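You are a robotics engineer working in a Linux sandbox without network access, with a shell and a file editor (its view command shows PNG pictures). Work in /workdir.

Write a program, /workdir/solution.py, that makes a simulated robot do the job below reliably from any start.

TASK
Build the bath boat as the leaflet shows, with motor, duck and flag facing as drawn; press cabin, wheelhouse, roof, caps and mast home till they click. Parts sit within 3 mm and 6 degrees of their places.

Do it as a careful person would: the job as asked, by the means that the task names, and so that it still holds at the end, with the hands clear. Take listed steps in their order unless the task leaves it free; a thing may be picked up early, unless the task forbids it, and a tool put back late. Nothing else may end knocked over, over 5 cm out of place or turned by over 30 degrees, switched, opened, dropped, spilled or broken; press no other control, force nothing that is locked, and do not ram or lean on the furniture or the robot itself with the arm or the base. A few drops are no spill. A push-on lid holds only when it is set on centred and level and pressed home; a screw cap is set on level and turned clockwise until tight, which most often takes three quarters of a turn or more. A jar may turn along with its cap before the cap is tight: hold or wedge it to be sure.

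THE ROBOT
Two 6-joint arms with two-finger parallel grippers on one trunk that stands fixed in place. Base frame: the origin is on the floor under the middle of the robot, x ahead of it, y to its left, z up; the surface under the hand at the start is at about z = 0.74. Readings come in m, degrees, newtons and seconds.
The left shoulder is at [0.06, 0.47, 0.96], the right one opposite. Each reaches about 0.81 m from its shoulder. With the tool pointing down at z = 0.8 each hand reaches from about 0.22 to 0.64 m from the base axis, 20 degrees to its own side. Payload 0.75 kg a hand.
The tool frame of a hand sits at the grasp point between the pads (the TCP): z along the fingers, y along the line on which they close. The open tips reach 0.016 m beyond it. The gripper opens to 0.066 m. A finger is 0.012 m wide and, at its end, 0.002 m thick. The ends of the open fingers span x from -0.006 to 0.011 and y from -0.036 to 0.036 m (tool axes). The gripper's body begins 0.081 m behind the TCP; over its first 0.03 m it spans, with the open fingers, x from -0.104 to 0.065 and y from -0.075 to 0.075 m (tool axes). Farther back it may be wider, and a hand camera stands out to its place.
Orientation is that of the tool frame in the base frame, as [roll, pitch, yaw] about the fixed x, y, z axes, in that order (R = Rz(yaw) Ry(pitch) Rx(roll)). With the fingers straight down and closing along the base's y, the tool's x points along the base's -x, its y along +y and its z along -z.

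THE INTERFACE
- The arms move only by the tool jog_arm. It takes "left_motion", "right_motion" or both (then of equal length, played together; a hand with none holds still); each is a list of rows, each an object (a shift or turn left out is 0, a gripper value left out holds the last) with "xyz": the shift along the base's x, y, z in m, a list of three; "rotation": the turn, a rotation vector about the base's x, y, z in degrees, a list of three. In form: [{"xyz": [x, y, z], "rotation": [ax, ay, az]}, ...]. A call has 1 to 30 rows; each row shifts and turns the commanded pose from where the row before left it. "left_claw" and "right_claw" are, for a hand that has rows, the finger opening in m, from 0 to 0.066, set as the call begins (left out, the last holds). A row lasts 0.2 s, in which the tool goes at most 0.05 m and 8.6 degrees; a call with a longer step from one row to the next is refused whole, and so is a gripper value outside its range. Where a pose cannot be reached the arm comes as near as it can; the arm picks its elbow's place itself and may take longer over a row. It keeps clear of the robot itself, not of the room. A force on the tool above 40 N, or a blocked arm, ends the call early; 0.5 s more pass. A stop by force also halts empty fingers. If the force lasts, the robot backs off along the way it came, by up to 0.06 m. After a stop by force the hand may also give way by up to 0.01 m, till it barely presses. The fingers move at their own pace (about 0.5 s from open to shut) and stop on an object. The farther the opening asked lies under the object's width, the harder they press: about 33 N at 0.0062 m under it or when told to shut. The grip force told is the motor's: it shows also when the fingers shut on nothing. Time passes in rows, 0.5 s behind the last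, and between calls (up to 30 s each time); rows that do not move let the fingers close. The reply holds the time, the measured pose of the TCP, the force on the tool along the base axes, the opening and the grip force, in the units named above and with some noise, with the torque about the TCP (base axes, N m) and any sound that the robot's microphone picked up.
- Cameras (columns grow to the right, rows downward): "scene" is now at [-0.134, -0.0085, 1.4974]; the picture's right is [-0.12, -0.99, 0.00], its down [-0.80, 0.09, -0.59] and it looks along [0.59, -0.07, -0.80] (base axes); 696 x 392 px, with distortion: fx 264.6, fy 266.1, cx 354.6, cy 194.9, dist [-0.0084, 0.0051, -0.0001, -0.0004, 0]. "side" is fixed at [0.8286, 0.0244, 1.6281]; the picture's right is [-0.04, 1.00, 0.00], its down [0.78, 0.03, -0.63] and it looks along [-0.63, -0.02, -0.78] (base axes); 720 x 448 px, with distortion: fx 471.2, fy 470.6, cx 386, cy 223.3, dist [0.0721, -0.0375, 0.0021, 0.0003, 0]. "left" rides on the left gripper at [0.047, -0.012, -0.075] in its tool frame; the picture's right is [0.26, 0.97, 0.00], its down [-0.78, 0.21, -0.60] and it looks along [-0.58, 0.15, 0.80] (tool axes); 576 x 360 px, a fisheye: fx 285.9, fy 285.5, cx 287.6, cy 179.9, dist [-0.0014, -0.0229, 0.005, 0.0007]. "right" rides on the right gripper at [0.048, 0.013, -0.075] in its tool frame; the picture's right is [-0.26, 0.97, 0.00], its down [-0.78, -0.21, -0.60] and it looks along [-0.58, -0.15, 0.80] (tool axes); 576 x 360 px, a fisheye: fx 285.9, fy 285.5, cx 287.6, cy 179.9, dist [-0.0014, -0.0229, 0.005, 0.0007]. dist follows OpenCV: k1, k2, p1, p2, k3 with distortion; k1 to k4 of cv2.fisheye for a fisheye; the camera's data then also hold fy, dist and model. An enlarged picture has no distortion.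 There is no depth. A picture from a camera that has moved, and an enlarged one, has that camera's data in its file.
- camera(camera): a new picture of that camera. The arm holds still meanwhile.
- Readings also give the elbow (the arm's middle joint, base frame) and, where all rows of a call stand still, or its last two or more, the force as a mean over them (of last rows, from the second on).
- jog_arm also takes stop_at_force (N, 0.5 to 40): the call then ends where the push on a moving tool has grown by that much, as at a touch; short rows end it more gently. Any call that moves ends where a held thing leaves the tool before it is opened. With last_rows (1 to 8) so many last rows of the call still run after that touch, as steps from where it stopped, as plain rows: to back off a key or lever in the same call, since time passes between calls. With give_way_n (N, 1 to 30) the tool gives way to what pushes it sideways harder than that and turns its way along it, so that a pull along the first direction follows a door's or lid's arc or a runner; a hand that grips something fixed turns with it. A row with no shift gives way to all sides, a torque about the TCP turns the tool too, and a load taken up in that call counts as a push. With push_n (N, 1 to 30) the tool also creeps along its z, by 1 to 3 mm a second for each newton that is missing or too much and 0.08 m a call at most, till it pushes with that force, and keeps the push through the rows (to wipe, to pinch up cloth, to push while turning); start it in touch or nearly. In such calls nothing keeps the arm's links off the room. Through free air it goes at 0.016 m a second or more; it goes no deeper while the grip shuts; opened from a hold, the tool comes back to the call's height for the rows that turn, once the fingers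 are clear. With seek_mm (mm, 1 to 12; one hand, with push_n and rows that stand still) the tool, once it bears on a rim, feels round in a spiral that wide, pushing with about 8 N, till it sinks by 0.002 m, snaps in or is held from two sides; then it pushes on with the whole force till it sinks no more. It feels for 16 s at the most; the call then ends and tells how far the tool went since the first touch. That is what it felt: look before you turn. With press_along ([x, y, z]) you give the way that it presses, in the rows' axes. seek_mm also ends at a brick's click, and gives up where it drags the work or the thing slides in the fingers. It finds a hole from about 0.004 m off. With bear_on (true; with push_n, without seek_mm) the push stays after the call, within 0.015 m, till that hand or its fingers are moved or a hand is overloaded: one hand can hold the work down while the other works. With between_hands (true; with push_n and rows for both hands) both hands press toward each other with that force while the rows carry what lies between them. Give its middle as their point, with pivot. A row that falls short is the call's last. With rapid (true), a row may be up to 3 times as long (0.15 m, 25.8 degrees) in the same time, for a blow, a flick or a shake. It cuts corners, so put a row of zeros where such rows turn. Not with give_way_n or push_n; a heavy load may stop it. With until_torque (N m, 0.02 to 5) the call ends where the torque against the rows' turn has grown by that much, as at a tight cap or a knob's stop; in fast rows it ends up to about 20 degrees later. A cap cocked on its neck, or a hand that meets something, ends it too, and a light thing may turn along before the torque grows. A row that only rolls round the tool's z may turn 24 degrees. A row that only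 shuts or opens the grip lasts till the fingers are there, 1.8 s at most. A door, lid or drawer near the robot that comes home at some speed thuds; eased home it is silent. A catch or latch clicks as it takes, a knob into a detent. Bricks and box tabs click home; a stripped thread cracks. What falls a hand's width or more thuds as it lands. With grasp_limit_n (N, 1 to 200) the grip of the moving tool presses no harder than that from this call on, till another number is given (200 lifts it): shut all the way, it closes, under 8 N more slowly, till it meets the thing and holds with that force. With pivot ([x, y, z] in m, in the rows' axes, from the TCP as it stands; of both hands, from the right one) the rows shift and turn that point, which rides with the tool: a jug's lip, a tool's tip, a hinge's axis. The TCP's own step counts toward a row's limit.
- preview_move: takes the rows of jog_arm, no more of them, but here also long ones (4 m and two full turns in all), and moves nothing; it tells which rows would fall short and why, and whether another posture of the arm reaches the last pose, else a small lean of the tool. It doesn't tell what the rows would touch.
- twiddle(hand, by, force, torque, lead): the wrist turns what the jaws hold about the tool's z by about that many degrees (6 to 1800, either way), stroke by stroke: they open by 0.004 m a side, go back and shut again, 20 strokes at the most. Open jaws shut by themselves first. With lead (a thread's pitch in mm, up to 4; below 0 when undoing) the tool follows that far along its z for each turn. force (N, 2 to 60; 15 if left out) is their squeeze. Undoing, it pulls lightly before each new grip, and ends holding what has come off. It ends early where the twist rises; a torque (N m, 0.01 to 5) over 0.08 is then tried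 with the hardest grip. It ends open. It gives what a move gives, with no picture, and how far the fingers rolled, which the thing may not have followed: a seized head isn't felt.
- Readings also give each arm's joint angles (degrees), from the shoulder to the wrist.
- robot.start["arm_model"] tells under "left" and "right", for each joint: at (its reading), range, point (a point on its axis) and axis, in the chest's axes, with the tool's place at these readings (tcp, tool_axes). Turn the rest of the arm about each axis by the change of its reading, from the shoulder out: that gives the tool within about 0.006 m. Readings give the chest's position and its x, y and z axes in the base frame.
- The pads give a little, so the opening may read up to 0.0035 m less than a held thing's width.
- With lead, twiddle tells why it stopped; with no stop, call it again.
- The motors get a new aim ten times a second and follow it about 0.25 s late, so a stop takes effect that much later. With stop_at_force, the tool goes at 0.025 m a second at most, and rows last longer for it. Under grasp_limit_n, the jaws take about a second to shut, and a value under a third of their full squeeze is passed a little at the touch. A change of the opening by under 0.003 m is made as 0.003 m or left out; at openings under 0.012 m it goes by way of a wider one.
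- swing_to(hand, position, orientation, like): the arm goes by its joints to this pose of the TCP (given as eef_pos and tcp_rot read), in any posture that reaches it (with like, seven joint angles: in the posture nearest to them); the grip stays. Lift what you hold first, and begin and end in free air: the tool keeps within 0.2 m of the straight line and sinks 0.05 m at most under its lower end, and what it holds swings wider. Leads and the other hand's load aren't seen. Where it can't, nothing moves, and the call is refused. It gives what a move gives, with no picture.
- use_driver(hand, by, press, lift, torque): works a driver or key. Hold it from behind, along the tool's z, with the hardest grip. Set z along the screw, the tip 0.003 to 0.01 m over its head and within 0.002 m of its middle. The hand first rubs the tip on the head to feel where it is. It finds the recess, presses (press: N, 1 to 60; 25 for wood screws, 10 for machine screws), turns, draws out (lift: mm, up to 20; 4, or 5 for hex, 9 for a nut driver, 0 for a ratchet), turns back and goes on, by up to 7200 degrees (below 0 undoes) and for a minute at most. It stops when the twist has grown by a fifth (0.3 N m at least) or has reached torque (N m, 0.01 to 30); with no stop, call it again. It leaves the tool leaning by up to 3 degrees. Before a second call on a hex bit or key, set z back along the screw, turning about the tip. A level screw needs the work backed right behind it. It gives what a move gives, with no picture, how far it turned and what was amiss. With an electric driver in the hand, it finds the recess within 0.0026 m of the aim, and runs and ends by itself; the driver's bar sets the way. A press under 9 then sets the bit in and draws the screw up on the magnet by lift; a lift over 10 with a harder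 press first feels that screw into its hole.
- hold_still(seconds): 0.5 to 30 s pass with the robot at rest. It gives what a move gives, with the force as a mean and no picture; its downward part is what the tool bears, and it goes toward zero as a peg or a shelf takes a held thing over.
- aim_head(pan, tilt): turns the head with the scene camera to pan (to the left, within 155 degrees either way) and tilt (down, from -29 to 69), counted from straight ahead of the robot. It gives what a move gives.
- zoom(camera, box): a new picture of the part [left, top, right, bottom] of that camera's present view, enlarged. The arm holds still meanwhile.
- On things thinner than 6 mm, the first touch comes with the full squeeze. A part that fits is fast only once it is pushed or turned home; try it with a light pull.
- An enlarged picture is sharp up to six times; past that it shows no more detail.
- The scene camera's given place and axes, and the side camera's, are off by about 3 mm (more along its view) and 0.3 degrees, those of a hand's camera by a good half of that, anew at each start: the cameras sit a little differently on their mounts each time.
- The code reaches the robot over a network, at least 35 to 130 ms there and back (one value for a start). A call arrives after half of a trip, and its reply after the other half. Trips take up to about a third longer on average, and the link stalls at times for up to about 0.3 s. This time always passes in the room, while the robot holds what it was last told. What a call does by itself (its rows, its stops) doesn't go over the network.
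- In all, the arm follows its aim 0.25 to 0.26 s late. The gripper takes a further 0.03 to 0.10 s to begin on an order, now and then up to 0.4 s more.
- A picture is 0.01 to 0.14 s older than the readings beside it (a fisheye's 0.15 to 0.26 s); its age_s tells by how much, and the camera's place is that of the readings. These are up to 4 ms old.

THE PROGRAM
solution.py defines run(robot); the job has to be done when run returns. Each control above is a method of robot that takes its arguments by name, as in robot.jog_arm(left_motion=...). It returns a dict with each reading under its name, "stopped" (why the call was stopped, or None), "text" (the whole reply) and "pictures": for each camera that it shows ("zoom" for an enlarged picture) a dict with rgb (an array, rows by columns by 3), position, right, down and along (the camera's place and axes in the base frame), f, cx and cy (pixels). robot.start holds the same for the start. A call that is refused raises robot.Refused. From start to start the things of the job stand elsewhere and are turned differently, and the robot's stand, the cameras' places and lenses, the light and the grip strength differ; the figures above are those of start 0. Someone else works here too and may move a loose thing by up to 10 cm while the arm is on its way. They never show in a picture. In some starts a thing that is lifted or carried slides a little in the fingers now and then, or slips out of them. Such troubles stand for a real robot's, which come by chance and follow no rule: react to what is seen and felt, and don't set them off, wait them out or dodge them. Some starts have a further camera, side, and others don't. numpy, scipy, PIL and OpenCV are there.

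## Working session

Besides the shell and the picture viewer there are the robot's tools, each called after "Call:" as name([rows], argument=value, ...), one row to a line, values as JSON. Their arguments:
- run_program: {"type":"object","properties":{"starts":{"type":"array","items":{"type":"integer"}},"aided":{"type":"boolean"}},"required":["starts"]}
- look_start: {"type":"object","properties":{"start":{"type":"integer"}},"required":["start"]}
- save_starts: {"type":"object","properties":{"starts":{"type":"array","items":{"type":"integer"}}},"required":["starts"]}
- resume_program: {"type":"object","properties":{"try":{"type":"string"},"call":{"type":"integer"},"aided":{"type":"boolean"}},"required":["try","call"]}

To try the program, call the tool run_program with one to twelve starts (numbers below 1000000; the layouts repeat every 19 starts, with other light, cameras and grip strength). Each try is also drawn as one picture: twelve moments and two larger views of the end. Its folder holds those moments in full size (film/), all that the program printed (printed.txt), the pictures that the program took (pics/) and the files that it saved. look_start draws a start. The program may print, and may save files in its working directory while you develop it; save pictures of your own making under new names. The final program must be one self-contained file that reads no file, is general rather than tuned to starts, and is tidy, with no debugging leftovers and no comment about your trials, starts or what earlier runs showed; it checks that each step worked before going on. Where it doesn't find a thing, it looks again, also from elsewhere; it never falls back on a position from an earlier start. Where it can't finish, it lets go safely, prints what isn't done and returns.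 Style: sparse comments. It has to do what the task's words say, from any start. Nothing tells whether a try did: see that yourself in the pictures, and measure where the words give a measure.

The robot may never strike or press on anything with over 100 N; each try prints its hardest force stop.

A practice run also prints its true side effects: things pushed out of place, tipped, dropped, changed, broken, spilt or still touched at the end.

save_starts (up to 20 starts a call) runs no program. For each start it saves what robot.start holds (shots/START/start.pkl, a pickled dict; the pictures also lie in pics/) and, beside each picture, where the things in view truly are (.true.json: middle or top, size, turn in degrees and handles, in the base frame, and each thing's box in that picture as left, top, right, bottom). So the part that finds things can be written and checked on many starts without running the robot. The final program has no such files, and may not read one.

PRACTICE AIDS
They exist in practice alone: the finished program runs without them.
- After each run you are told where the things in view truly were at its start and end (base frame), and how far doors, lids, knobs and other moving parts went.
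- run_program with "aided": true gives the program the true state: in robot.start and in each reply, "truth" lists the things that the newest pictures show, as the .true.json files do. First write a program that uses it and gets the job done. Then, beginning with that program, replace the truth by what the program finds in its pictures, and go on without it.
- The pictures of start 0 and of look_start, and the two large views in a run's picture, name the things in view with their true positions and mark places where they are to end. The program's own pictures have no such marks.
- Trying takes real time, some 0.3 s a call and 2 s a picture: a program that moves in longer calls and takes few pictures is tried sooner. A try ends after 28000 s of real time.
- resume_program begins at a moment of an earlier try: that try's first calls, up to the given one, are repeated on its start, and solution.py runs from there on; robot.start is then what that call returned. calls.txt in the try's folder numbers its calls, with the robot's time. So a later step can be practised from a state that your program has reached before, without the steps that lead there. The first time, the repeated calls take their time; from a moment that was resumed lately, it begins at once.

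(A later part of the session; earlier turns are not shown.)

View /tmp/a.png

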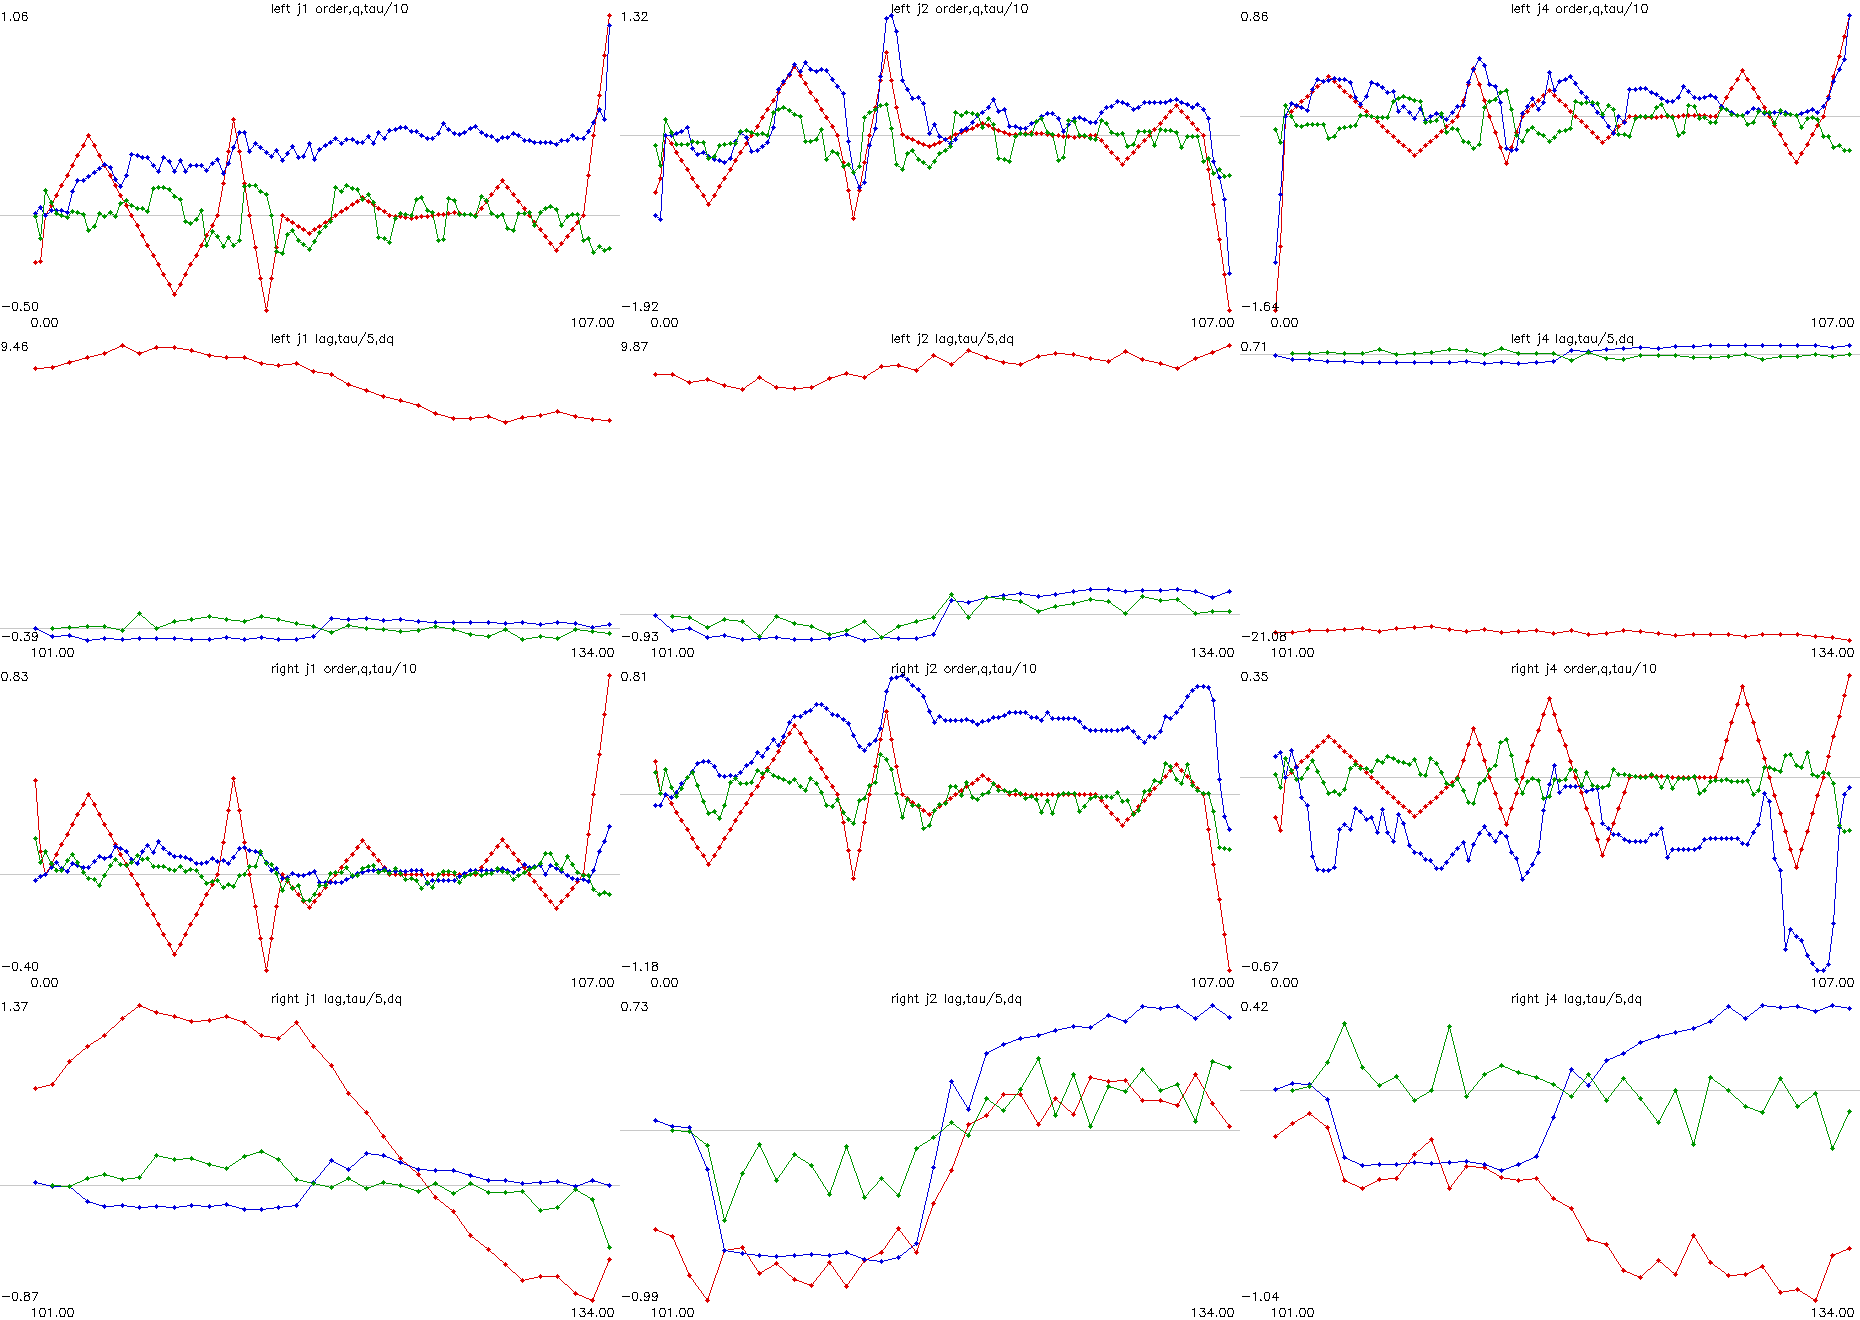

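```bash
cd /workdir; ls; wc -l src/*.py hooks.py; cat src/n_arm.py
```

```text
an1.py
an2.py
an3.py
an4.py
an5.py
arm1.pkl
arm1.py
armfit.py
calib0.py
calib1.py
col0.py
col1.py
det1.py
dev.py
ds.py
exp
fingfit.py
fitall.py
hooks.py
hull0.pkl
kin0.py
lg.sh
lk.py
mk.sh
mont.py
par.json
parfit.py
parts0.pkl
pics
plan1.py
plot.py
runs
shots
showtrue.py
solution.py
src
start0
t.py
tri.py
truthlib.py
   101 src/a_math.py
   100 src/b_shape.py
    59 src/c_colour.py
   259 src/c_parts.py
   195 src/d_view.py
   112 src/e_fit.py
   115 src/f_find.py
    57 src/k_kin.py
   135 src/l_belief.py
   255 src/m_plan.py
   185 src/n_arm.py
   298 src/o_eyes.py
   295 src/p_job.py
   103 hooks.py
  2269 total


# ---------------------------------------------------------------- moving an arm

DOWN = np.diag([-1.0, 1, -1])
WIDE = 0.066
PLAY = np.array([0.13, 1.9, 0.42, 0.19, 0.3, 0.17]) * DEG
STIFFNESS = np.array([200, 290, 400, 40, 115, 29])
STILL = {"xyz": [0, 0, 0]}


class Trouble(Exception):
    pass


class Finger:
    def __init__(self, arm, side):
        self.arm, self.side, self.jacobian = arm, side, arm.tool.jacobian

    @property
    def body(self):
        return FINGERS[self.side], self.arm.tool.T @ pose(self.side * self.arm.width / 2 * EY)


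class Arm:
    """Drives one arm by its joints, allowing for their sag and for the play that friction gives them."""

    def __init__(self, robot, belief, name):
        start = robot.start
        self.robot, self.name, self.side = robot, name, 1 if name == "left" else -1
        self.kin = Kinematics(start["arm_model"][name], start["chest position"])
        self.tool = Tool(belief, self.kin)
        self.fingers = [Finger(self, side) for side in (1, -1)]
        self.housing = housing_points(self.side)
        self.held, self.parked, self.looseness = None, False, np.ones(6)
        self.read(start)
        self.take_stock()
        self.mount = inv(self.reading) @ camera_pose(start["pictures"][name])
        self.camera = Frame(belief, self.mount, doubts(2.5, 2.5, 0.25, 0.25), self.tool)

    def read(self, reply):
        told = {key.split("_", 1)[1]: value for key, value in reply.items() if key.startswith(self.name + "_")}
        self.reading = pose(told["eef_pos"], Rotation.from_euler("xyz", told["tcp_rot"], degrees=True).as_matrix())
        self.width, self.force = told["width"], np.array(told.get("mean force", told["contact_force"]))
        self.clicked, self.stopped = "click" in reply["text"].lower(), reply.get("stopped")
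        self.match(self.reading, np.radians(np.delete(told["joint angles"], 2)) * self.kin.signs)

    def match(self, T, q):
        """Sharpens the rounded joint readings by the tool's read pose."""
        weights = 1 / np.repeat([0.05 * MM, 0.05 * DEG], 3)
        for _ in range(2):
            J = weights[:, None] * self.kin.jacobian(q)
            q = q + np.linalg.solve(J.T @ J + np.eye(6) / (0.5 * DEG) ** 2, J.T @ (weights * gap(self.kin.forward(q), T)))
        self.tool.read(q)

    def take_stock(self):
        self.command, self.order = self.reading, self.tool.q
        self.sag, self.taken = np.zeros(6), np.zeros(6)

    def photo(self):
        picture = self.robot.zoom(camera=self.name, box=[108, 0, 468, 360])["pictures"]["zoom"]
        self.match(camera_pose(picture) @ inv(self.mount), self.tool.q)
        return View(picture, self.camera.T)

    def send(self, orders, **options):
        rows = []
        for order in orders:
            T = self.kin.forward(order)
            step = gap(self.command, T)
            n = int(max(norm(step[:3]) / 0.048, norm(step[3:]) / (8.4 * DEG))) + 1
            rows += [{"xyz": (step[:3] / n).tolist(), "rotation": np.degrees(step[3:] / n).tolist()}] * n
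            self.command, self.order = T, order
        rows += [STILL] * (2 if rows else 3)
        for first in range(0, len(rows), 30):
            reply = self.robot.jog_arm(**{self.name + "_motion": rows[first:first + 30]}, **options)
            self.read(reply)
            if self.stopped:
                self.take_stock()
                raise Trouble(self.stopped)

    def grip(self, width):
        self.send([], **{self.name + "_claw": float(np.clip(width, 0, WIDE))})

    def play(self):
        reach = norm((self.reading[:3, 3] - self.kin.shoulder)[:2])
        return PLAY * self.looseness * [1, reach, 1, 1, 1, 1]

    def follow(self, path, pace=0.04, push=None):
        """Moves through these joint readings. With push it bears down with so many newtons, and learns nothing."""
        path = np.array([self.tool.q, *path])
        poses = [self.kin.forward(q) for q in path]
        steps = np.array([gap(a, b) for a, b in zip(poses, poses[1:])])
        lengths = np.maximum(np.linalg.norm(steps[:, :3], axis=1) / pace,
                             np.linalg.norm(steps[:, 3:], axis=1) / (8 * DEG)) + 1e-9
        rows = np.arange(int(lengths.sum() + 2.6))
        speeds = np.minimum(np.minimum(rows, rows[::-1]) + 0.5, 2.0)
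        marks = np.cumsum(speeds) / speeds.sum() * lengths.sum()
        track = np.column_stack([np.interp(marks, np.r_[0, np.cumsum(lengths)], column) for column in path.T])
        load = -(push or 0) * self.kin.jacobian(path[-1])[2] / STIFFNESS
        play, before, orders = self.play(), self.taken, []
        offset = self.order - path[0] - before * play
        for last, q, share in zip([path[0], *track], track, marks / marks[-1]):
            self.taken = np.where(np.abs(q - last) > 1e-8, np.sign(q - last), self.taken)
            if not orders and np.any(self.taken != before):
                orders.append(last + offset + self.taken * play)
            orders.append(q + offset + share * (self.sag + load - offset) + self.taken * play)
        self.parked = False
        self.send(orders)
        if push is None:
            if np.abs(path[-1] - path[0]).max() < 4 * DEG:
                over = (self.tool.q - path[-1]) * self.taken * (self.taken * before < 0)
                self.looseness = np.clip(self.looseness * (1 - 0.3 * over / play), 0.4, 1.8)
            self.sag = self.order - self.tool.q - self.taken * self.play()

    def miss(self, goal, point, q):
        """How far a point of the tool is from where it should be, and how the joints change that."""
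        T = self.tool.at(q)
        here = apply(T, point)
        J = lever(here - T[:3, 3]) @ block_diag(*[self.tool.parent.T[:3, :3]] * 2) @ self.kin.jacobian(q + self.tool.offsets)
        return np.r_[apply(goal, point) - here, gap(T, goal)[3:]], J

    def steer(self, goal, point=np.zeros(3), pace=0.008, push=None, slack=(0.35, 0.7, 0.7)):
        """A short move toward a true pose; joints that would have to turn back for little gain stay still."""
        weights = 1 / np.array([slack[0] * MM] * 2 + [slack[1] * MM] + [slack[2] * DEG] * 3)
        q = want = self.tool.q
        for _ in range(5):
            error, J = self.miss(goal, point, want)
            J = weights[:, None] * J
            want = want + np.linalg.solve(J.T @ J + np.eye(6) / (6 * DEG) ** 2, J.T @ (weights * error))
        options = []
        for used in map(np.array, itertools.product((True, False), repeat=6)):
            A, change = J[:, used], np.zeros(6)
            change[used] = (want - q)[used] + np.linalg.solve(
                A.T @ A + np.eye(used.sum()) / DEG ** 2, A.T @ J[:, ~used] @ (want - q)[~used])
            unsure = np.where(change * self.taken > 0, 0.015 * DEG, 0.22 * self.play()) * used
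            options.append((norm(J @ (q + change - want)) ** 2 + norm(J * unsure) ** 2, change))
        change = min(options, key=lambda option: option[0])[1]
        if change.any() or push is not None:
            self.follow([q + change], pace, push)
        return change.any()

    def reach(self, goal, point=np.zeros(3), slack=(0.35, 1.5, 0.7), tries=4):
        for _ in range(tries):
            error = self.miss(goal, point, self.tool.q)[0]
            if (norm(error[:2]) < 1.3 * slack[0] * MM and abs(error[2]) < 1.3 * slack[1] * MM
                    and norm(error[3:]) < 1.5 * slack[2] * DEG) or not self.steer(goal, point, slack=slack):
                break

    def points(self, width=None):
        half = (self.width if width is None else width) / 2
        P = [P + out * half for P, out in (TIPS, SHANKS)] + [self.housing]
        return np.vstack(P + ([apply(self.held.local, surface(self.held.shape, 6))] if self.held else []))

    def column(self, T, height, pull, near):
        """Joint readings from a pose straight up to a height, drawn in by pull or as the reach demands."""
        path = []
        rise = max(0.0, height - T[2, 3])
        for up in np.linspace(0, rise, int(rise / 0.02) + 2):
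            arm = T[:3, 3] + up * EZ - self.kin.hand * T[:3, 2] - self.kin.shoulder
            limit = max(0.985 * (self.kin.upper + self.kin.fore), norm(arm - up * EZ))
            inward = max(norm(arm[:2]) - math.sqrt(limit ** 2 - arm[2] ** 2), min(pull, max(0, up - 0.03)))
            goal = inv(self.tool.parent.T) @ shifted(T, up * EZ - inward * unit(arm * [1, 1, 0]))
            near = self.kin.nearest(goal, near + self.tool.offsets) - self.tool.offsets
            path.append(near)
        return path

    def route(self, goal, relief, margin, descent):
        """Up, across and down to a pose, no higher than the things on the way demand."""
        start, points, routes = self.tool.T, self.points(), []
        lowest = min(max(start[2, 3], goal[2, 3] + descent), min(start[2, 3], goal[2, 3]) + 0.1)
        for height, pull in itertools.product(lowest + np.arange(0, 0.25, 0.02), (0, 0.06)):
            up = self.column(start, height, pull, self.tool.q)
            down = self.column(goal, height, pull, self.tool.joints_for(goal))[::-1]
            across = np.linspace(up[-1], down[0], int(np.abs(down[0] - up[-1]) @ [30, 30, 20, 10, 10, 5]) + 2)
            P = placed(np.array([self.tool.at(q) for q in across]), points)
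            fair, tight = (c.min() for c in relief.clearance(P, 15 + margin, 7))
            routes.append((min(tight, 0.02) - 0.001 * len(routes) ** 0.5, [up, across, down]))
            if fair > (14 + margin) * MM:
                return routes[-1][1]
        return max(routes, key=lambda route: route[0])[1]

    def fly(self, goal, relief, margin, descent=0.0):
        for leg in self.route(goal, relief, margin, descent):
            if np.abs(leg[-1] - leg[0]).max() > 0.3 * DEG:
                self.follow(leg[1:])
```

```bash
cd /workdir; cat src/p_job.py
```

```text
# ---------------------------------------------------------------- building

class Builder(Bench):
    def __init__(self, robot):
        super().__init__(robot)
        self.hold, self.shunned = None, []

    def mate(self, seat):
        return next(t for t in self.things if t.kind is seat.mate)

    def misfit(self, part, seat):
        """Shift and turn from the nearest right place to a part, in the mate's axes."""
        goal = min((seat.local @ fit for fit in part.kind.fits), key=lambda T: norm(gap(T, inv(self.mate(seat).T) @ part.T)[3:]))
        here = inv(self.mate(seat).T) @ part.T
        turn = gap(goal, here)[3:]
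        if len(part.kind.fits) >= 24:
            turn = rotvec(align(goal[:3, 2], here[:3, 2]))
        return np.r_[middle(part.shape, here) - middle(part.shape, goal), turn]

    def stops(self, part, seat, relief, all_ways):
        kind, now = part.kind, levelled(part.kind, -part.T[2, :3])
        downs = [] if kind is MAST else [kind.rests[0]]
        if abs(now[2]) < 0.5:
            downs.append(now)
        if all_ways:
            downs += [levelled(kind, down) for down in kind.rests[1:]]
        spots = free_spots(self.arms, relief, self.inside, min(kind.shape.radius, 0.05), 2 if all_ways else 4)
        stops = [resting(kind.shape, down, a * DEG, spot) for spot in spots for a in range(0, 360, 30) for down in downs]
        if kind is MAST:
            stops += [self.mate(seat).T @ seat.local @ pose(R=rz(a * DEG)) for a in range(15, 360, 15)]
        return stops

    def next_move(self, part, seat):
        relief = self.relief(part)
        goals = [self.mate(seat).T @ seat.local @ fit for fit in part.kind.fits]
        best = None
        for effort in range(3):
            stops = self.stops(part, seat, relief, effort == 2) if effort else ()
            best = plan(self.arms, part.kind, part.T, goals, relief, stops, seat.entry, True, 0.0, self.hold, self.shunned)
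            if best and (effort or best.cost < EXTRA_MOVE + 0.5):
                return best
        raise Trouble(f"no way to take the {part.name} to its place")

    def way_in(self, part, move, relief):
        """The direction from which the open fingers can reach a grasp."""
        T = part.T @ move.grasp
        ways = [unit(EZ - T[:3, 1] * T[2, 1]), -T[:3, 2]]
        play = (move.opening - move.width) / 2

        def bumps(way):
            poses = np.array([shifted(T, way * d) for d in (0.006, 0.014, 0.024, 0.036)])
            room = room_cost(relief, move.arm.side, poses, np.full(4, move.width), np.full(4, play))
            return np.isinf(room).sum() + sum(not Grasps.clear(part.kind, inv(part.T) @ P, move.width, play) for P in poses)

        return min(ways, key=bumps)

    def over(self, arm, T, relief, width, least):
        """The pose raised until the hand, opened so wide, is clear of all things."""
        clearance = relief.clearance(placed(T[None], arm.points(width)), 8)[0][0]
        return shifted(T, EZ * max(least, 0.012 - clearance))

    def check(self, arm, thing, *more):
        if thing not in self.look(arm, thing, *more):
            raise Trouble(f"the {thing.name} is not where it was")

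    def pick(self, part, move):
        arm, planned = move.arm, part.T
        way = self.way_in(part, move, self.relief(part))

        def grasp(back):
            return shifted(part.T @ move.grasp, way * back)

        hover = self.over(arm, grasp(0.035), self.relief(), WIDE, 0.005)
        self.fly(arm, hover, 0.015)
        if arm.width < WIDE - 0.002:
            arm.grip(WIDE)
        self.check(arm, part)
        change = gap(planned, part.T)
        if norm(middle(part.shape, planned) - part.middle) > 0.004 or norm(change[3:]) > 6 * DEG:
            return False
        arm.steer(grasp(0.035), move.pinch)
        arm.grip(move.opening)
        arm.steer(grasp(0.022), move.pinch)
        self.look(arm, part)
        if not part.known:
            raise Trouble(f"the {part.name} has moved")
        arm.reach(grasp(0.016), move.pinch, (0.6, 2, 1.2), 3)
        arm.steer(grasp(0.005), move.pinch, 0.005)
        arm.steer(grasp(0.0), move.pinch, 0.003, slack=(0.5, 0.35, 1.2))
        arm.reach(grasp(0.0), move.pinch, (0.8, 0.6, 1.5), 1)
        arm.grip(0)
        if not -0.0045 < arm.width - move.width < 0.002:
            self.shunned.append(move)
            arm.grip(move.opening)
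            arm.steer(shifted(arm.tool.T, way * 0.035))
            part.loosen(doubts(3, 1, 5, 10))
            raise Trouble(f"the fingers missed the {part.name}")
        self.grasped(part, move)
        return True

    def grasped(self, part, move):
        """Takes in that the closed fingers have centred the part and squared it up."""
        arm = move.arm
        part.hand_over(arm.tool)
        part.loosen(np.diag(np.square([0.6 * MM, 2 * MM, 0.6 * MM, 4 * DEG, 2 * DEG, 4 * DEG])))
        centre, axis = apply(move.grasp, move.pinch), move.grasp[:3, 1]
        if part.kind.rolls and abs(axis[2]) < 0.5:
            axis = unit(part.local[1, :3] * [1, 1, 0])
            centre = centre * [0, 0, 1]
        H = np.zeros((3, len(self.belief.P)))
        H[:, part.slot] = np.vstack([lever(apply(part.local, centre) - apply(part.local, part.pivot))[1], np.eye(6)[[3, 5]]])
        turn = rotvec(align(part.local[:3, :3] @ axis, EY))
        self.belief.observe(H, np.r_[-apply(part.local, centre)[1], turn[[0, 2]]], [0.3 * MM, DEG, DEG])
        arm.held, self.hold = part, move
        part.rested = part.built = False

    def lift(self, arm, height):
        start = arm.tool.T
        for up in np.linspace(0.006, height, math.ceil(height / 0.025) + 1):
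            arm.steer(shifted(start, up * EZ), pace=0.004 if up < 0.01 else 0.008, slack=(0.5, 1.5, 1.5))

    def see_held(self, arm, *more):
        part = arm.held
        part.loosen(doubts(0.4, 0.4, 1, 1))
        seen = self.look(arm, part, *more)
        if part not in seen:
            part.loosen(doubts(3, 3, 10, 10))
            seen = self.look(arm, part, *more)
        return seen

    def put(self, part, move, seat):
        """Sets the held part down at the move's goal, on the boat or on the table."""
        arm = move.arm
        on_boat = seat and norm((self.mate(seat).T @ seat.local)[:3, 3] - move.goal[:3, 3]) < 0.04
        mate = self.mate(seat) if on_boat else None
        local = inv(mate.T) @ move.goal if mate else move.goal
        entry = seat.entry if mate else 0.0
        lead = part.shape.middle - local[2, :3] * ((part.shape.convex - part.shape.middle) @ -local[2, :3]).max() * (part.kind is not WHEEL)

        def goal():
            return mate.T @ local if mate else local

        def aim(height):
            return shifted(goal(), goal()[:3, :3] @ local[2, :3] * height) @ inv(part.local), apply(part.local, lead)

        def height():
            return (apply(part.T, lead) - apply(goal(), lead))[2]

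        self.fly(arm, aim(entry + 0.028)[0], 0.012)
        watch = [self.hull, mate] if mate else []
        for above in (0.028, 0.012, 0.004) if mate else (0.028, 0.01):
            if above < 0.02:
                arm.steer(*aim(entry + above + 0.003))
                arm.reach(*aim(entry + above), tries=2)
            seen = self.see_held(arm, *watch)
            if mate and not self.hull.known:
                raise Trouble("the boat has moved")
            slid = gap(move.grasp, inv(part.local))
            if norm(apply(part.local @ move.grasp, move.pinch) - move.pinch) > 0.003 or norm(slid[3:]) > 10 * DEG:
                raise Trouble(f"the {part.name} has slid in the fingers")
            if norm(goal()[:3, 3] - move.goal[:3, 3]) > 0.012:
                raise Trouble("the boat has shifted")
        arm.reach(*aim(entry + 0.002), tries=3)
        stages = [entry - 0.002] * (entry > 0) + list(np.linspace(entry - 0.002, 0.003, math.ceil(entry / 0.015) + 1)[1:])
        for stage in stages:
            arm.steer(*aim(stage), 0.0025 if stage > entry - 0.003 else 0.004, push=0)
            if height() > stage + 0.0025:
                break
        clicks = move.final and mate and seat.clicks
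        clicked = self.bear_down(arm, aim, height, 32 if clicks else 8, clicks, entry)
        if height() > 0.003 and not clicked:
            self.shunned.append(move)
            self.lift(arm, entry + 0.015)
            self.hull.loosen(doubts(2, 0, 0, 1))
            raise Trouble(f"the {part.name} does not go in")
        self.release(part, move, mate)
        return clicked

    def bear_down(self, arm, aim, height, limit, clicks, entry):
        """Pushes harder step by step until the part is down, or has clicked."""
        force, clicked = 0, arm.clicked
        for _ in range(24):
            before = height()
            if clicked or (before < 0.0003 and not clicks):
                break
            arm.steer(*aim(max(before - 0.005, -0.0012)), 0.002, push=force)
            clicked = arm.clicked
            if before - height() < 0.0008 or (clicks and before < 0.001):
                if force >= (limit if height() < entry - 0.002 else 6) or (not clicks and height() < 0.0012):
                    break
                force += 4
        if force:
            arm.follow([arm.tool.q], push=0)
        return clicked

    def release(self, part, move, mate):
        arm = move.arm
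        arm.grip(move.opening)
        arm.held = self.hold = None
        if mate:
            self.hull.loosen(doubts(1, 0, 0, 0.5))
        part.hand_over(self.hull if mate else None)
        part.loosen(doubts(1, 1, 2.5, 2) if mate else doubts(1.5, 1, 5, 3))
        self.rest(part)
        move.grasp = inv(part.T) @ arm.tool.T
        way = self.way_in(part, move, self.relief(part))
        start = arm.tool.T
        arm.steer(shifted(start, way * 0.008), move.pinch, 0.004, slack=(0.5, 1.5, 1.5))
        arm.steer(shifted(start, way * 0.03), move.pinch, slack=(0.5, 1.5, 1.5))
        clear = self.over(arm, arm.tool.T, self.relief(), WIDE, 0.0)
        if clear[2, 3] > arm.tool.T[2, 3] + 0.006:
            arm.steer(clear, pace=0.015, slack=(1, 1.5, 1.5))
        arm.grip(WIDE)

    def recover(self):
        """After trouble: the hands go up a little, and what has left one of them counts as lost."""
        for arm in self.arms:
            if arm.held and arm.width < self.hold.width - 0.006:
                arm.held.hand_over(None)
                arm.held.known = arm.held.placed = False
                arm.held = self.hold = None
            if not arm.parked and arm.stopped:
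                arm.follow([arm.tool.q])
                self.lift(arm, 0.02)

    def berth(self):
        """Brings the hull to where both arms can work on it."""
        for _ in range(6):
            try:
                self.locate(self.hull)
                relief = self.relief(self.hull)
                parts = [(t.kind, t.T if t.placed else self.hull.T) for t in self.things]
                poses, costs, stay = berths(self.arms, self.hull.T, parts, relief, self.inside)
                if stay[0] and not self.hold:
                    return
                move = plan(self.arms, HULL, self.hull.T, poses[~stay], relief, (), 0.0, False, costs[~stay], self.hold, self.shunned)
                if not move:
                    return
                if self.hold or self.pick(self.hull, move):
                    self.lift(move.arm, 0.02)
                    self.put(self.hull, move, None)
                    self.check(move.arm, self.hull)
                    return
            except Trouble:
                self.recover()

    def install(self, seat):
        loose = [t for t in self.things if t.kind is seat.kind and not t.built]
        part = min(loose, key=lambda t: (not t.known, norm(t.middle - self.hull.middle)))
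        self.shunned, reason = [], "it does not sit right"
        for _ in range(14):
            try:
                self.locate(part, self.hull)
                move = self.next_move(part, seat)
                if not self.hold:
                    seated = part.parent is self.hull
                    if not self.pick(part, move):
                        continue
                    self.lift(move.arm, seat.entry + 0.012 if seated else 0.02)
                clicked = self.put(part, move, seat)
                self.look(move.arm, part, self.hull, *[self.mate(seat)] * move.final)
                if move.final and self.sits(part, seat) and (clicked or not seat.clicks):
                    part.built = True
                    return
            except Trouble as trouble:
                reason = str(trouble)
                self.recover()
        raise Trouble(f"the {part.name} is not in place: {reason}")

    def sits(self, part, seat):
        off = self.misfit(part, seat)
        return norm(off[:2]) < 0.0022 and abs(off[2]) < 0.0018 and norm(off[3:]) < 4.5 * DEG

    def build(self):
        self.survey()
        self.tour()
        self.caution = 0
        self.berth()
        for seat in STEPS:
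            self.install(seat)

    def finish(self):
        for arm in self.arms:
            self.park(arm)


def run(robot):
    builder = Builder(robot)
    try:
        builder.build()
    except Trouble as trouble:
        print("The boat is not finished:", trouble)
    builder.finish()
```

```bash
cd /workdir; cat src/o_eyes.py
```

```text
# ---------------------------------------------------------------- keeping track of the things

SEARCH_ORDER = (HULL, DECK, WHEEL, CABIN, ROOF, MOTOR, CAP, CAP, RING, DUCK, MAST, WHEELHOUSE, FUNNEL, FUNNEL, BALLAST)


def model_doubt(sight, size):
    """How far a fit may be off for the shapes being a little wrong: most along the line of sight."""
    along, shape = np.outer(unit(sight), unit(sight)), 0.12 * MM / size
    shift = (0.1 * MM + 0.001 * norm(sight)) ** 2 * np.eye(3) + (norm(sight) * (0.002 + shape)) ** 2 * along
    return block_diag(shift, (0.1 * DEG + shape) ** 2 * np.eye(3))


def in_line(view, body, others):
    """Those of the others that may hide part of a body."""
    eye = view.T[:3, 3]
    sight, size = middle(*body) - eye, body[0].radius
    hiding = []
    for shape, T in others:
        other = middle(shape, T) - eye
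        cones = sum(math.asin(min(1, r / norm(v))) for r, v in ((size, sight), (shape.radius, other)))
        if shape in FINGERS.values() or (angle(sight, other) < cones and norm(other) - shape.radius < norm(sight) + size):
            hiding.append((shape, T))
    return hiding


def visible_share(view, bodies, hiding):
    uv, z = view.project(apply(bodies[0][1], surface(bodies[0][0], 6)))
    inside = float((view.holds(uv) & (z > 0.02)).mean())
    if inside < 0.1:
        return 0.0
    alone, amid = (len(Drawing(view, bodies + others, len(bodies), 40).inside(9999)[0]) for others in ([], hiding))
    return inside * amid / max(alone, 1)


def convincing(fit):
    return fit.length >= 30 and fit.edges > 0.3 and fit.score > 0.36


class Bench:
    """The two arms and the things on the table, as far as the cameras have shown them."""

    def __init__(self, robot):
        self.robot, self.belief = robot, Belief()
        self.arms = [Arm(robot, self.belief, name) for name in ("left", "right")]
        self.things = [Thing(self.belief, kind) for kind in SEARCH_ORDER]
        self.hull, self.furniture, self.boards = self.things[0], [(STAND, np.eye(4))], []
        self.caution, self.given_up = 20, []

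    @property
    def fixtures(self):
        return self.furniture + [board.body for board in self.boards]

    def bodies(self, *without):
        held = [arm.held for arm in self.arms]
        return self.fixtures + [t.body for t in self.things if t.placed and t not in without and t not in held]

    def relief(self, *without):
        return Relief(self.bodies(*without))

    def group(self, thing):
        return [thing] + [t for t in self.things if t.parent is thing and t.built]

    def inside(self, P):
        return self.between_boards.find_simplex(P[..., :2]) >= 0

    def park(self, arm):
        if not arm.parked:
            goal = pose([0.25, 0.46 * arm.side, 1.08], DOWN)
            arm.fly(goal, self.relief() if self.boards else Relief([(STAND, np.eye(4)), (UNSEEN, np.eye(4))]), self.caution)
            arm.parked = True

    def fly(self, arm, goal, descent=0.0):
        self.park(self.arms[arm is self.arms[0]])
        arm.fly(goal, self.relief(), self.caution, descent)

    def overview(self):
        """A sharp picture of the table from the head, with the arms out of the way."""
        for arm in self.arms:
            self.park(arm)
        self.robot.aim_head(pan=0, tilt=52)
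        whole = View(self.robot.camera(camera="scene")["pictures"]["scene"])
        uv = whole.project(np.array(list(itertools.product((0.18, 0.72), (-0.62, 0.62), (0.74, 0.8)))))[0]
        tile = whole.size // 6
        low, high = np.maximum(uv.min(0), 0), np.minimum(uv.max(0), whole.size) - tile
        xs, ys = (np.linspace(a, b, math.ceil((b - a) / (n - 3)) + 1).astype(int) for a, b, n in zip(low, high, tile))
        boxes = [[int(v) for v in (x, y, x + tile[0], y + tile[1])] for y in ys for x in xs]
        return View(stitched([self.robot.zoom(camera="scene", box=box)["pictures"]["zoom"] for box in boxes]))

    def survey(self):
        view = self.overview()
        self.search(view, self.hull, region(0.17, 0.56, -0.62, 0.62))
        for kind, side in zip(BOARDS, (1, -1)):
            fit = find(view, kind, self.bodies(), region(0.17, 0.5, *sorted((0.1 * side, 0.55 * side))), 3)
            if fit is None or fit.edges < 0.2:
                raise Trouble("the parts boards are not in sight")
            self.boards.append(Thing(self.belief, kind))
            self.boards[-1].reset(pose([*fit.T[:2, 3], TABLE], rz(heading(fit.T))), doubts(4, 0.1, 0.02, 1))
        self.centre = np.mean([board.T[:3, 3] for board in self.boards], 0)
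        self.between_boards = Delaunay(np.vstack([apply(board.T, board.shape.convex)[:, :2] for board in self.boards]))
        for kind, offset in ((LEAFLET, (0.3, 0, 0)), (TRAY, (0.29, 0.4, 0)), (TRAY, (0.29, -0.4, 0))):
            T = fit_near(view, kind, self.centre + offset, self.bodies()).T
            self.furniture.append((kind.shape, pose([*T[:2, 3], TABLE], rz(heading(T)))))
        for thing in self.things:
            if not thing.known:
                self.search(view, thing, self.near_boards(0.0))

    def near_boards(self, more):
        x, y, _ = self.centre
        return region(max(0.17, x - 0.14 - more), x + 0.21 + more, y - 0.53 - more, y + 0.53 + more)

    def search(self, view, thing, allowed, least=0.4):
        others = [t.body for t in self.things if t.known and not t.parent and t is not thing]
        others += [finger.body for arm in self.arms for finger in arm.fingers]
        fit = find(view, thing.kind, self.fixtures + others, allowed, wrong=thing.wrong)
        if fit and fit.score > least and fit.edges > 0.25:
            self.put_at(thing, fit.T)
        elif fit and fit.score > (thing.hunch[0] if thing.hunch else 0.25):
            thing.hunch = fit.score, fit.T

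    def put_at(self, thing, T):
        thing.reset(T, doubts(5, 4, 6, 6) if thing is not self.hull else doubts(5, 4, 1, 3))
        thing.known = thing.placed = True
        thing.rested = thing.sure = False
        thing.hunch = None
        self.rest(thing)

    def rest(self, thing):
        """Takes in that a loose thing touches the ground, and lies flat on it where it can."""
        if thing.rested or thing.parent:
            return
        T, H, P = thing.T, thing.relative_to(None), self.belief.P
        points = apply(T, thing.shape.convex)
        unsure = max(math.sqrt(b.relative_to(thing)[k] @ P @ b.relative_to(thing)[k]) for k in (0, 1)
                     for b in [min(self.boards, key=lambda b: norm(b.middle - thing.middle))]) if self.boards else 0
        heights = np.array([ground(points, self.fixtures, sign * (0.001 + unsure)) for sign in (-1, 1)])
        flat = levelled(thing.kind, -T[2, :3])
        upright = abs(flat[2]) > 0.5
        axes = np.array([unit(np.cross(T[:3, 2], EZ))] if thing.kind.rolls and not upright else [EX, EY])
        turn = axes @ rotvec(align(T[:3, :3] @ flat, -EZ))
        wobble = math.sqrt(np.diag(axes @ H[3:] @ P @ H[3:].T @ axes.T).max())
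        even = np.ptp(heights) == 0 or thing is self.hull
        lies_flat = norm(turn) < 15 * DEG if even else norm(turn) < 2.5 * DEG and wobble < 1.2 * DEG
        if lies_flat and (upright or thing.kind not in (DUCK, MAST)):
            height = TABLE if thing is self.hull else heights.max()
            rise = height + ((thing.shape.convex - thing.shape.middle) @ flat).max() - thing.middle[2]
            rows, residual = np.vstack([H[2], axes @ H[3:]]), np.r_[rise, turn]
            spread = np.array([0.25 * MM] + [0.1 * DEG + 0.1 * MM / thing.shape.radius] * len(axes))
        elif even or (wobble < 2 * DEG and norm(turn) > 4 * DEG):
            k = points[:, 2].argmin()
            if np.ptp(heights[:, k]) > 0 and points[k, 2] > TABLE + 0.004:
                return
            rows = (lever(points[k] - thing.middle) @ H)[2:3]
            residual, spread = np.array([heights[0, k] - points[k, 2]]), np.array([0.5 * MM + wobble * thing.shape.radius / 2])
        else:
            return
        if np.all(residual ** 2 < 12 * (np.diag(rows @ P @ rows.T) + 4 * spread ** 2)):
            self.belief.observe(rows, residual, spread)
            thing.rested = len(rows) > 1 or wobble < DEG

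    def track(self, view, camera, group, hiding):
        """Fits a rigid group to a hand's picture and, if that convinces, takes it into the belief."""
        for again in (False, True):
            view.T, bodies, others = camera.T, [t.body for t in group], [t.body for t in hiding]
            others = in_line(view, bodies[0], others)
            centre = middle(*bodies[0])
            H = lever(centre) @ (group[0].jacobian() - camera.jacobian())
            doubt = H @ self.belief.P @ H.T + model_doubt(centre - view.T[:3, 3], bodies[0][0].radius)
            outline = Drawing(view, bodies + others, len(bodies), 60).outline(60)
            if len(outline.P) < 12:
                return None
            J = sensitivity(view, *outline.locate(view), centre)
            reach, guess = 2.5 * math.sqrt(np.percentile(((J @ doubt) * J).sum(1), 80)), None
            if again:
                reach = 6
            elif reach > 16:
                small = view.reduced(min(reach / 16, 8))
                guess = best_shift(small, bodies, others, 18)[1][0][1]
                reach = min(reach, 4 * view.f / small.f + 6)
            fit = Fit(view, bodies, doubt, others, max(reach, 6), guess)
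            if not convincing(fit) or fit.change @ fit.prior @ fit.change > 60:
                fit.taken = False
                return fit
            final = again or (guess is None and norm(fit.change[:3]) < 2 * MM and norm(fit.change[3:]) < 2 * DEG)
            self.belief.absorb(H, doubt, fit, final)
            fit.taken = True
            if final:
                return fit

    def hiding(self, arm, group):
        return arm.fingers + [t for t in self.things if t.known and t not in group and t is not self.arms[arm is self.arms[0]].held]

    def look(self, arm, *focus):
        """Takes a picture with a hand's camera and follows up the things in it. Returns those that were recognised."""
        self.view = view = arm.photo()
        eye, seen, missed = view.T[:3, 3], [], []
        if not arm.held and arm.width > 0.06 and self.caution:
            self.track(view, arm.camera, arm.fingers, [])
        near = [t for t in self.things if t.known and (t in focus or not t.parent or t is arm.held)
                and norm(t.middle - eye) < 0.3 + t.shape.radius]
        for thing in sorted(near, key=lambda t: (t in focus and t is not self.hull, -t.shape.radius / norm(t.middle - eye))):
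            view.T, group = arm.camera.T, self.group(thing)
            hiding = self.hiding(arm, group)
            share = visible_share(view, [t.body for t in group], in_line(view, thing.body, [t.body for t in hiding]))
            if share < (0.12 if thing in focus or thing is self.hull else 0.5):
                continue
            fit = self.track(view, arm.camera, group, hiding)
            if fit and fit.taken:
                seen.append(thing)
                if share > 0.7 and not thing.built and (thing in focus or not thing.sure):
                    self.check_twins(view, arm, thing, fit)
                self.rest(thing)
            elif share > (0.3 if thing in focus or thing is self.hull else 0.75) and not thing.parent:
                missed.append(thing)
        for board in self.boards if seen and self.caution else ():
            if norm(board.middle - eye) < 0.35:
                self.track(view, arm.camera, [board], self.hiding(arm, []))
        for thing in seen:
            self.rest(thing)
        for thing in missed:
            if self.find_again(view, arm, thing):
                seen.append(thing)
        return seen

    def check_twins(self, view, arm, thing, fit):
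        view.T = arm.camera.T
        fit = Fit(view, [thing.body], doubts(1.5, 1.5, 4, 12), fit.others, 6)
        best = best_twin(view, thing.kind, fit, doubts(1.5, 1.5, 4, 12), fit.others, 0.06 if thing.sure else 0.02)
        if best is not fit:
            thing.local, thing.rested = thing.local @ inv(thing.T) @ best.T, False
            thing.loosen(doubts(1.5, 1.5, 4, 8))
            self.track(view, arm.camera, [thing], self.hiding(arm, [thing]))
        thing.sure = thing.sure or norm(thing.middle - view.T[:3, 3]) < 0.2

    def find_again(self, view, arm, thing):
        """Looks round the place where a thing was expected; if it is not there, it counts as lost."""
        group = self.group(thing)
        hiding = self.hiding(arm, group)
        thing.loosen(doubts(4, 3, 5, 8) if thing is not self.hull else doubts(8, 0.3, 0.3, 4))
        fit = self.track(view, arm.camera, group, hiding)
        if not (fit and fit.taken) and thing is not self.hull:
            view.T = arm.camera.T
            fit = fit_near(view, thing.kind, thing.middle, self.fixtures + [t.body for t in hiding])
            if fit.edges > 0.4 and fit.score > 0.5 and apart(thing.shape, fit.T, [t.body for t in hiding]):
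                self.put_at(thing, fit.T)
                fit = self.track(view, arm.camera, group, hiding)
            else:
                fit = None
        thing.known, thing.rested = bool(fit and fit.taken), False
        if not thing.known and not thing.sure:
            thing.wrong.append(thing.middle)
        return thing.known

    def vantage(self, arm, target, away, turn=None):
        """A pose from which a hand's camera sees a spot from so far away, and what it costs."""
        yaws = np.arange(0, 360, 15) * DEG
        sight = apply(arm.mount, away * unit([0, -0.12, 1]))
        T = np.array([pose(target - rz(yaw) @ DOWN @ sight, rz(yaw) @ DOWN) for yaw in yaws])
        cost = posture_cost(arm.tool, T) + (0 if turn is None else 1 - np.cos(yaws - turn))
        cost[self.relief().clearance(placed(T, arm.points(WIDE)), 15 + self.caution)[0] < (15 + self.caution) * MM] = np.inf
        return T[cost.argmin()], cost.min()

    def tour(self, more=0.0):
        """Each hand looks over its side of the table, which also tells how it truly sits."""
        spots = ((0.0, 0.0, 1.0), (0.1, 0.2, 2.6), (0.1, 0.42, 0.8), (-0.04, 0.4, -1.2), (-0.04, 0.2, 0.0))
        for arm in self.arms:
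            for x, y, turn in spots:
                target = self.centre + [x, y * arm.side, 0] if y or not self.hull.known else self.hull.middle
                T, cost = self.vantage(arm, target, 0.27, -turn * arm.side)
                if np.isfinite(cost) and not arm.held:
                    self.fly(arm, T)
                    arm.grip(WIDE)
                    self.look(arm)
                    for thing in self.things:
                        if not thing.known:
                            self.view.T = arm.camera.T
                            self.search(self.view, thing, self.near_boards(more), 0.55)
                    if more and all(t.known for t in self.things):
                        return

    def locate(self, *wanted):
        """Looks for lost things from the head and, if one of the wanted is still missing, with the hands."""
        lost = [t for t in self.things if not t.known]
        if any(t in wanted or t not in self.given_up for t in lost):
            view = self.overview()
            for thing in lost:
                self.search(view, thing, self.near_boards(0.1))
        if not all(t.known for t in wanted):
            self.tour(0.1)
        for thing in lost:
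            if not thing.known and thing.hunch:
                self.put_at(thing, thing.hunch[1])
        self.given_up = [t for t in lost if not t.known]
        for thing in wanted:
            if not thing.known:
                thing.wrong = []
                raise Trouble(f"the {thing.name} is not in sight")
```

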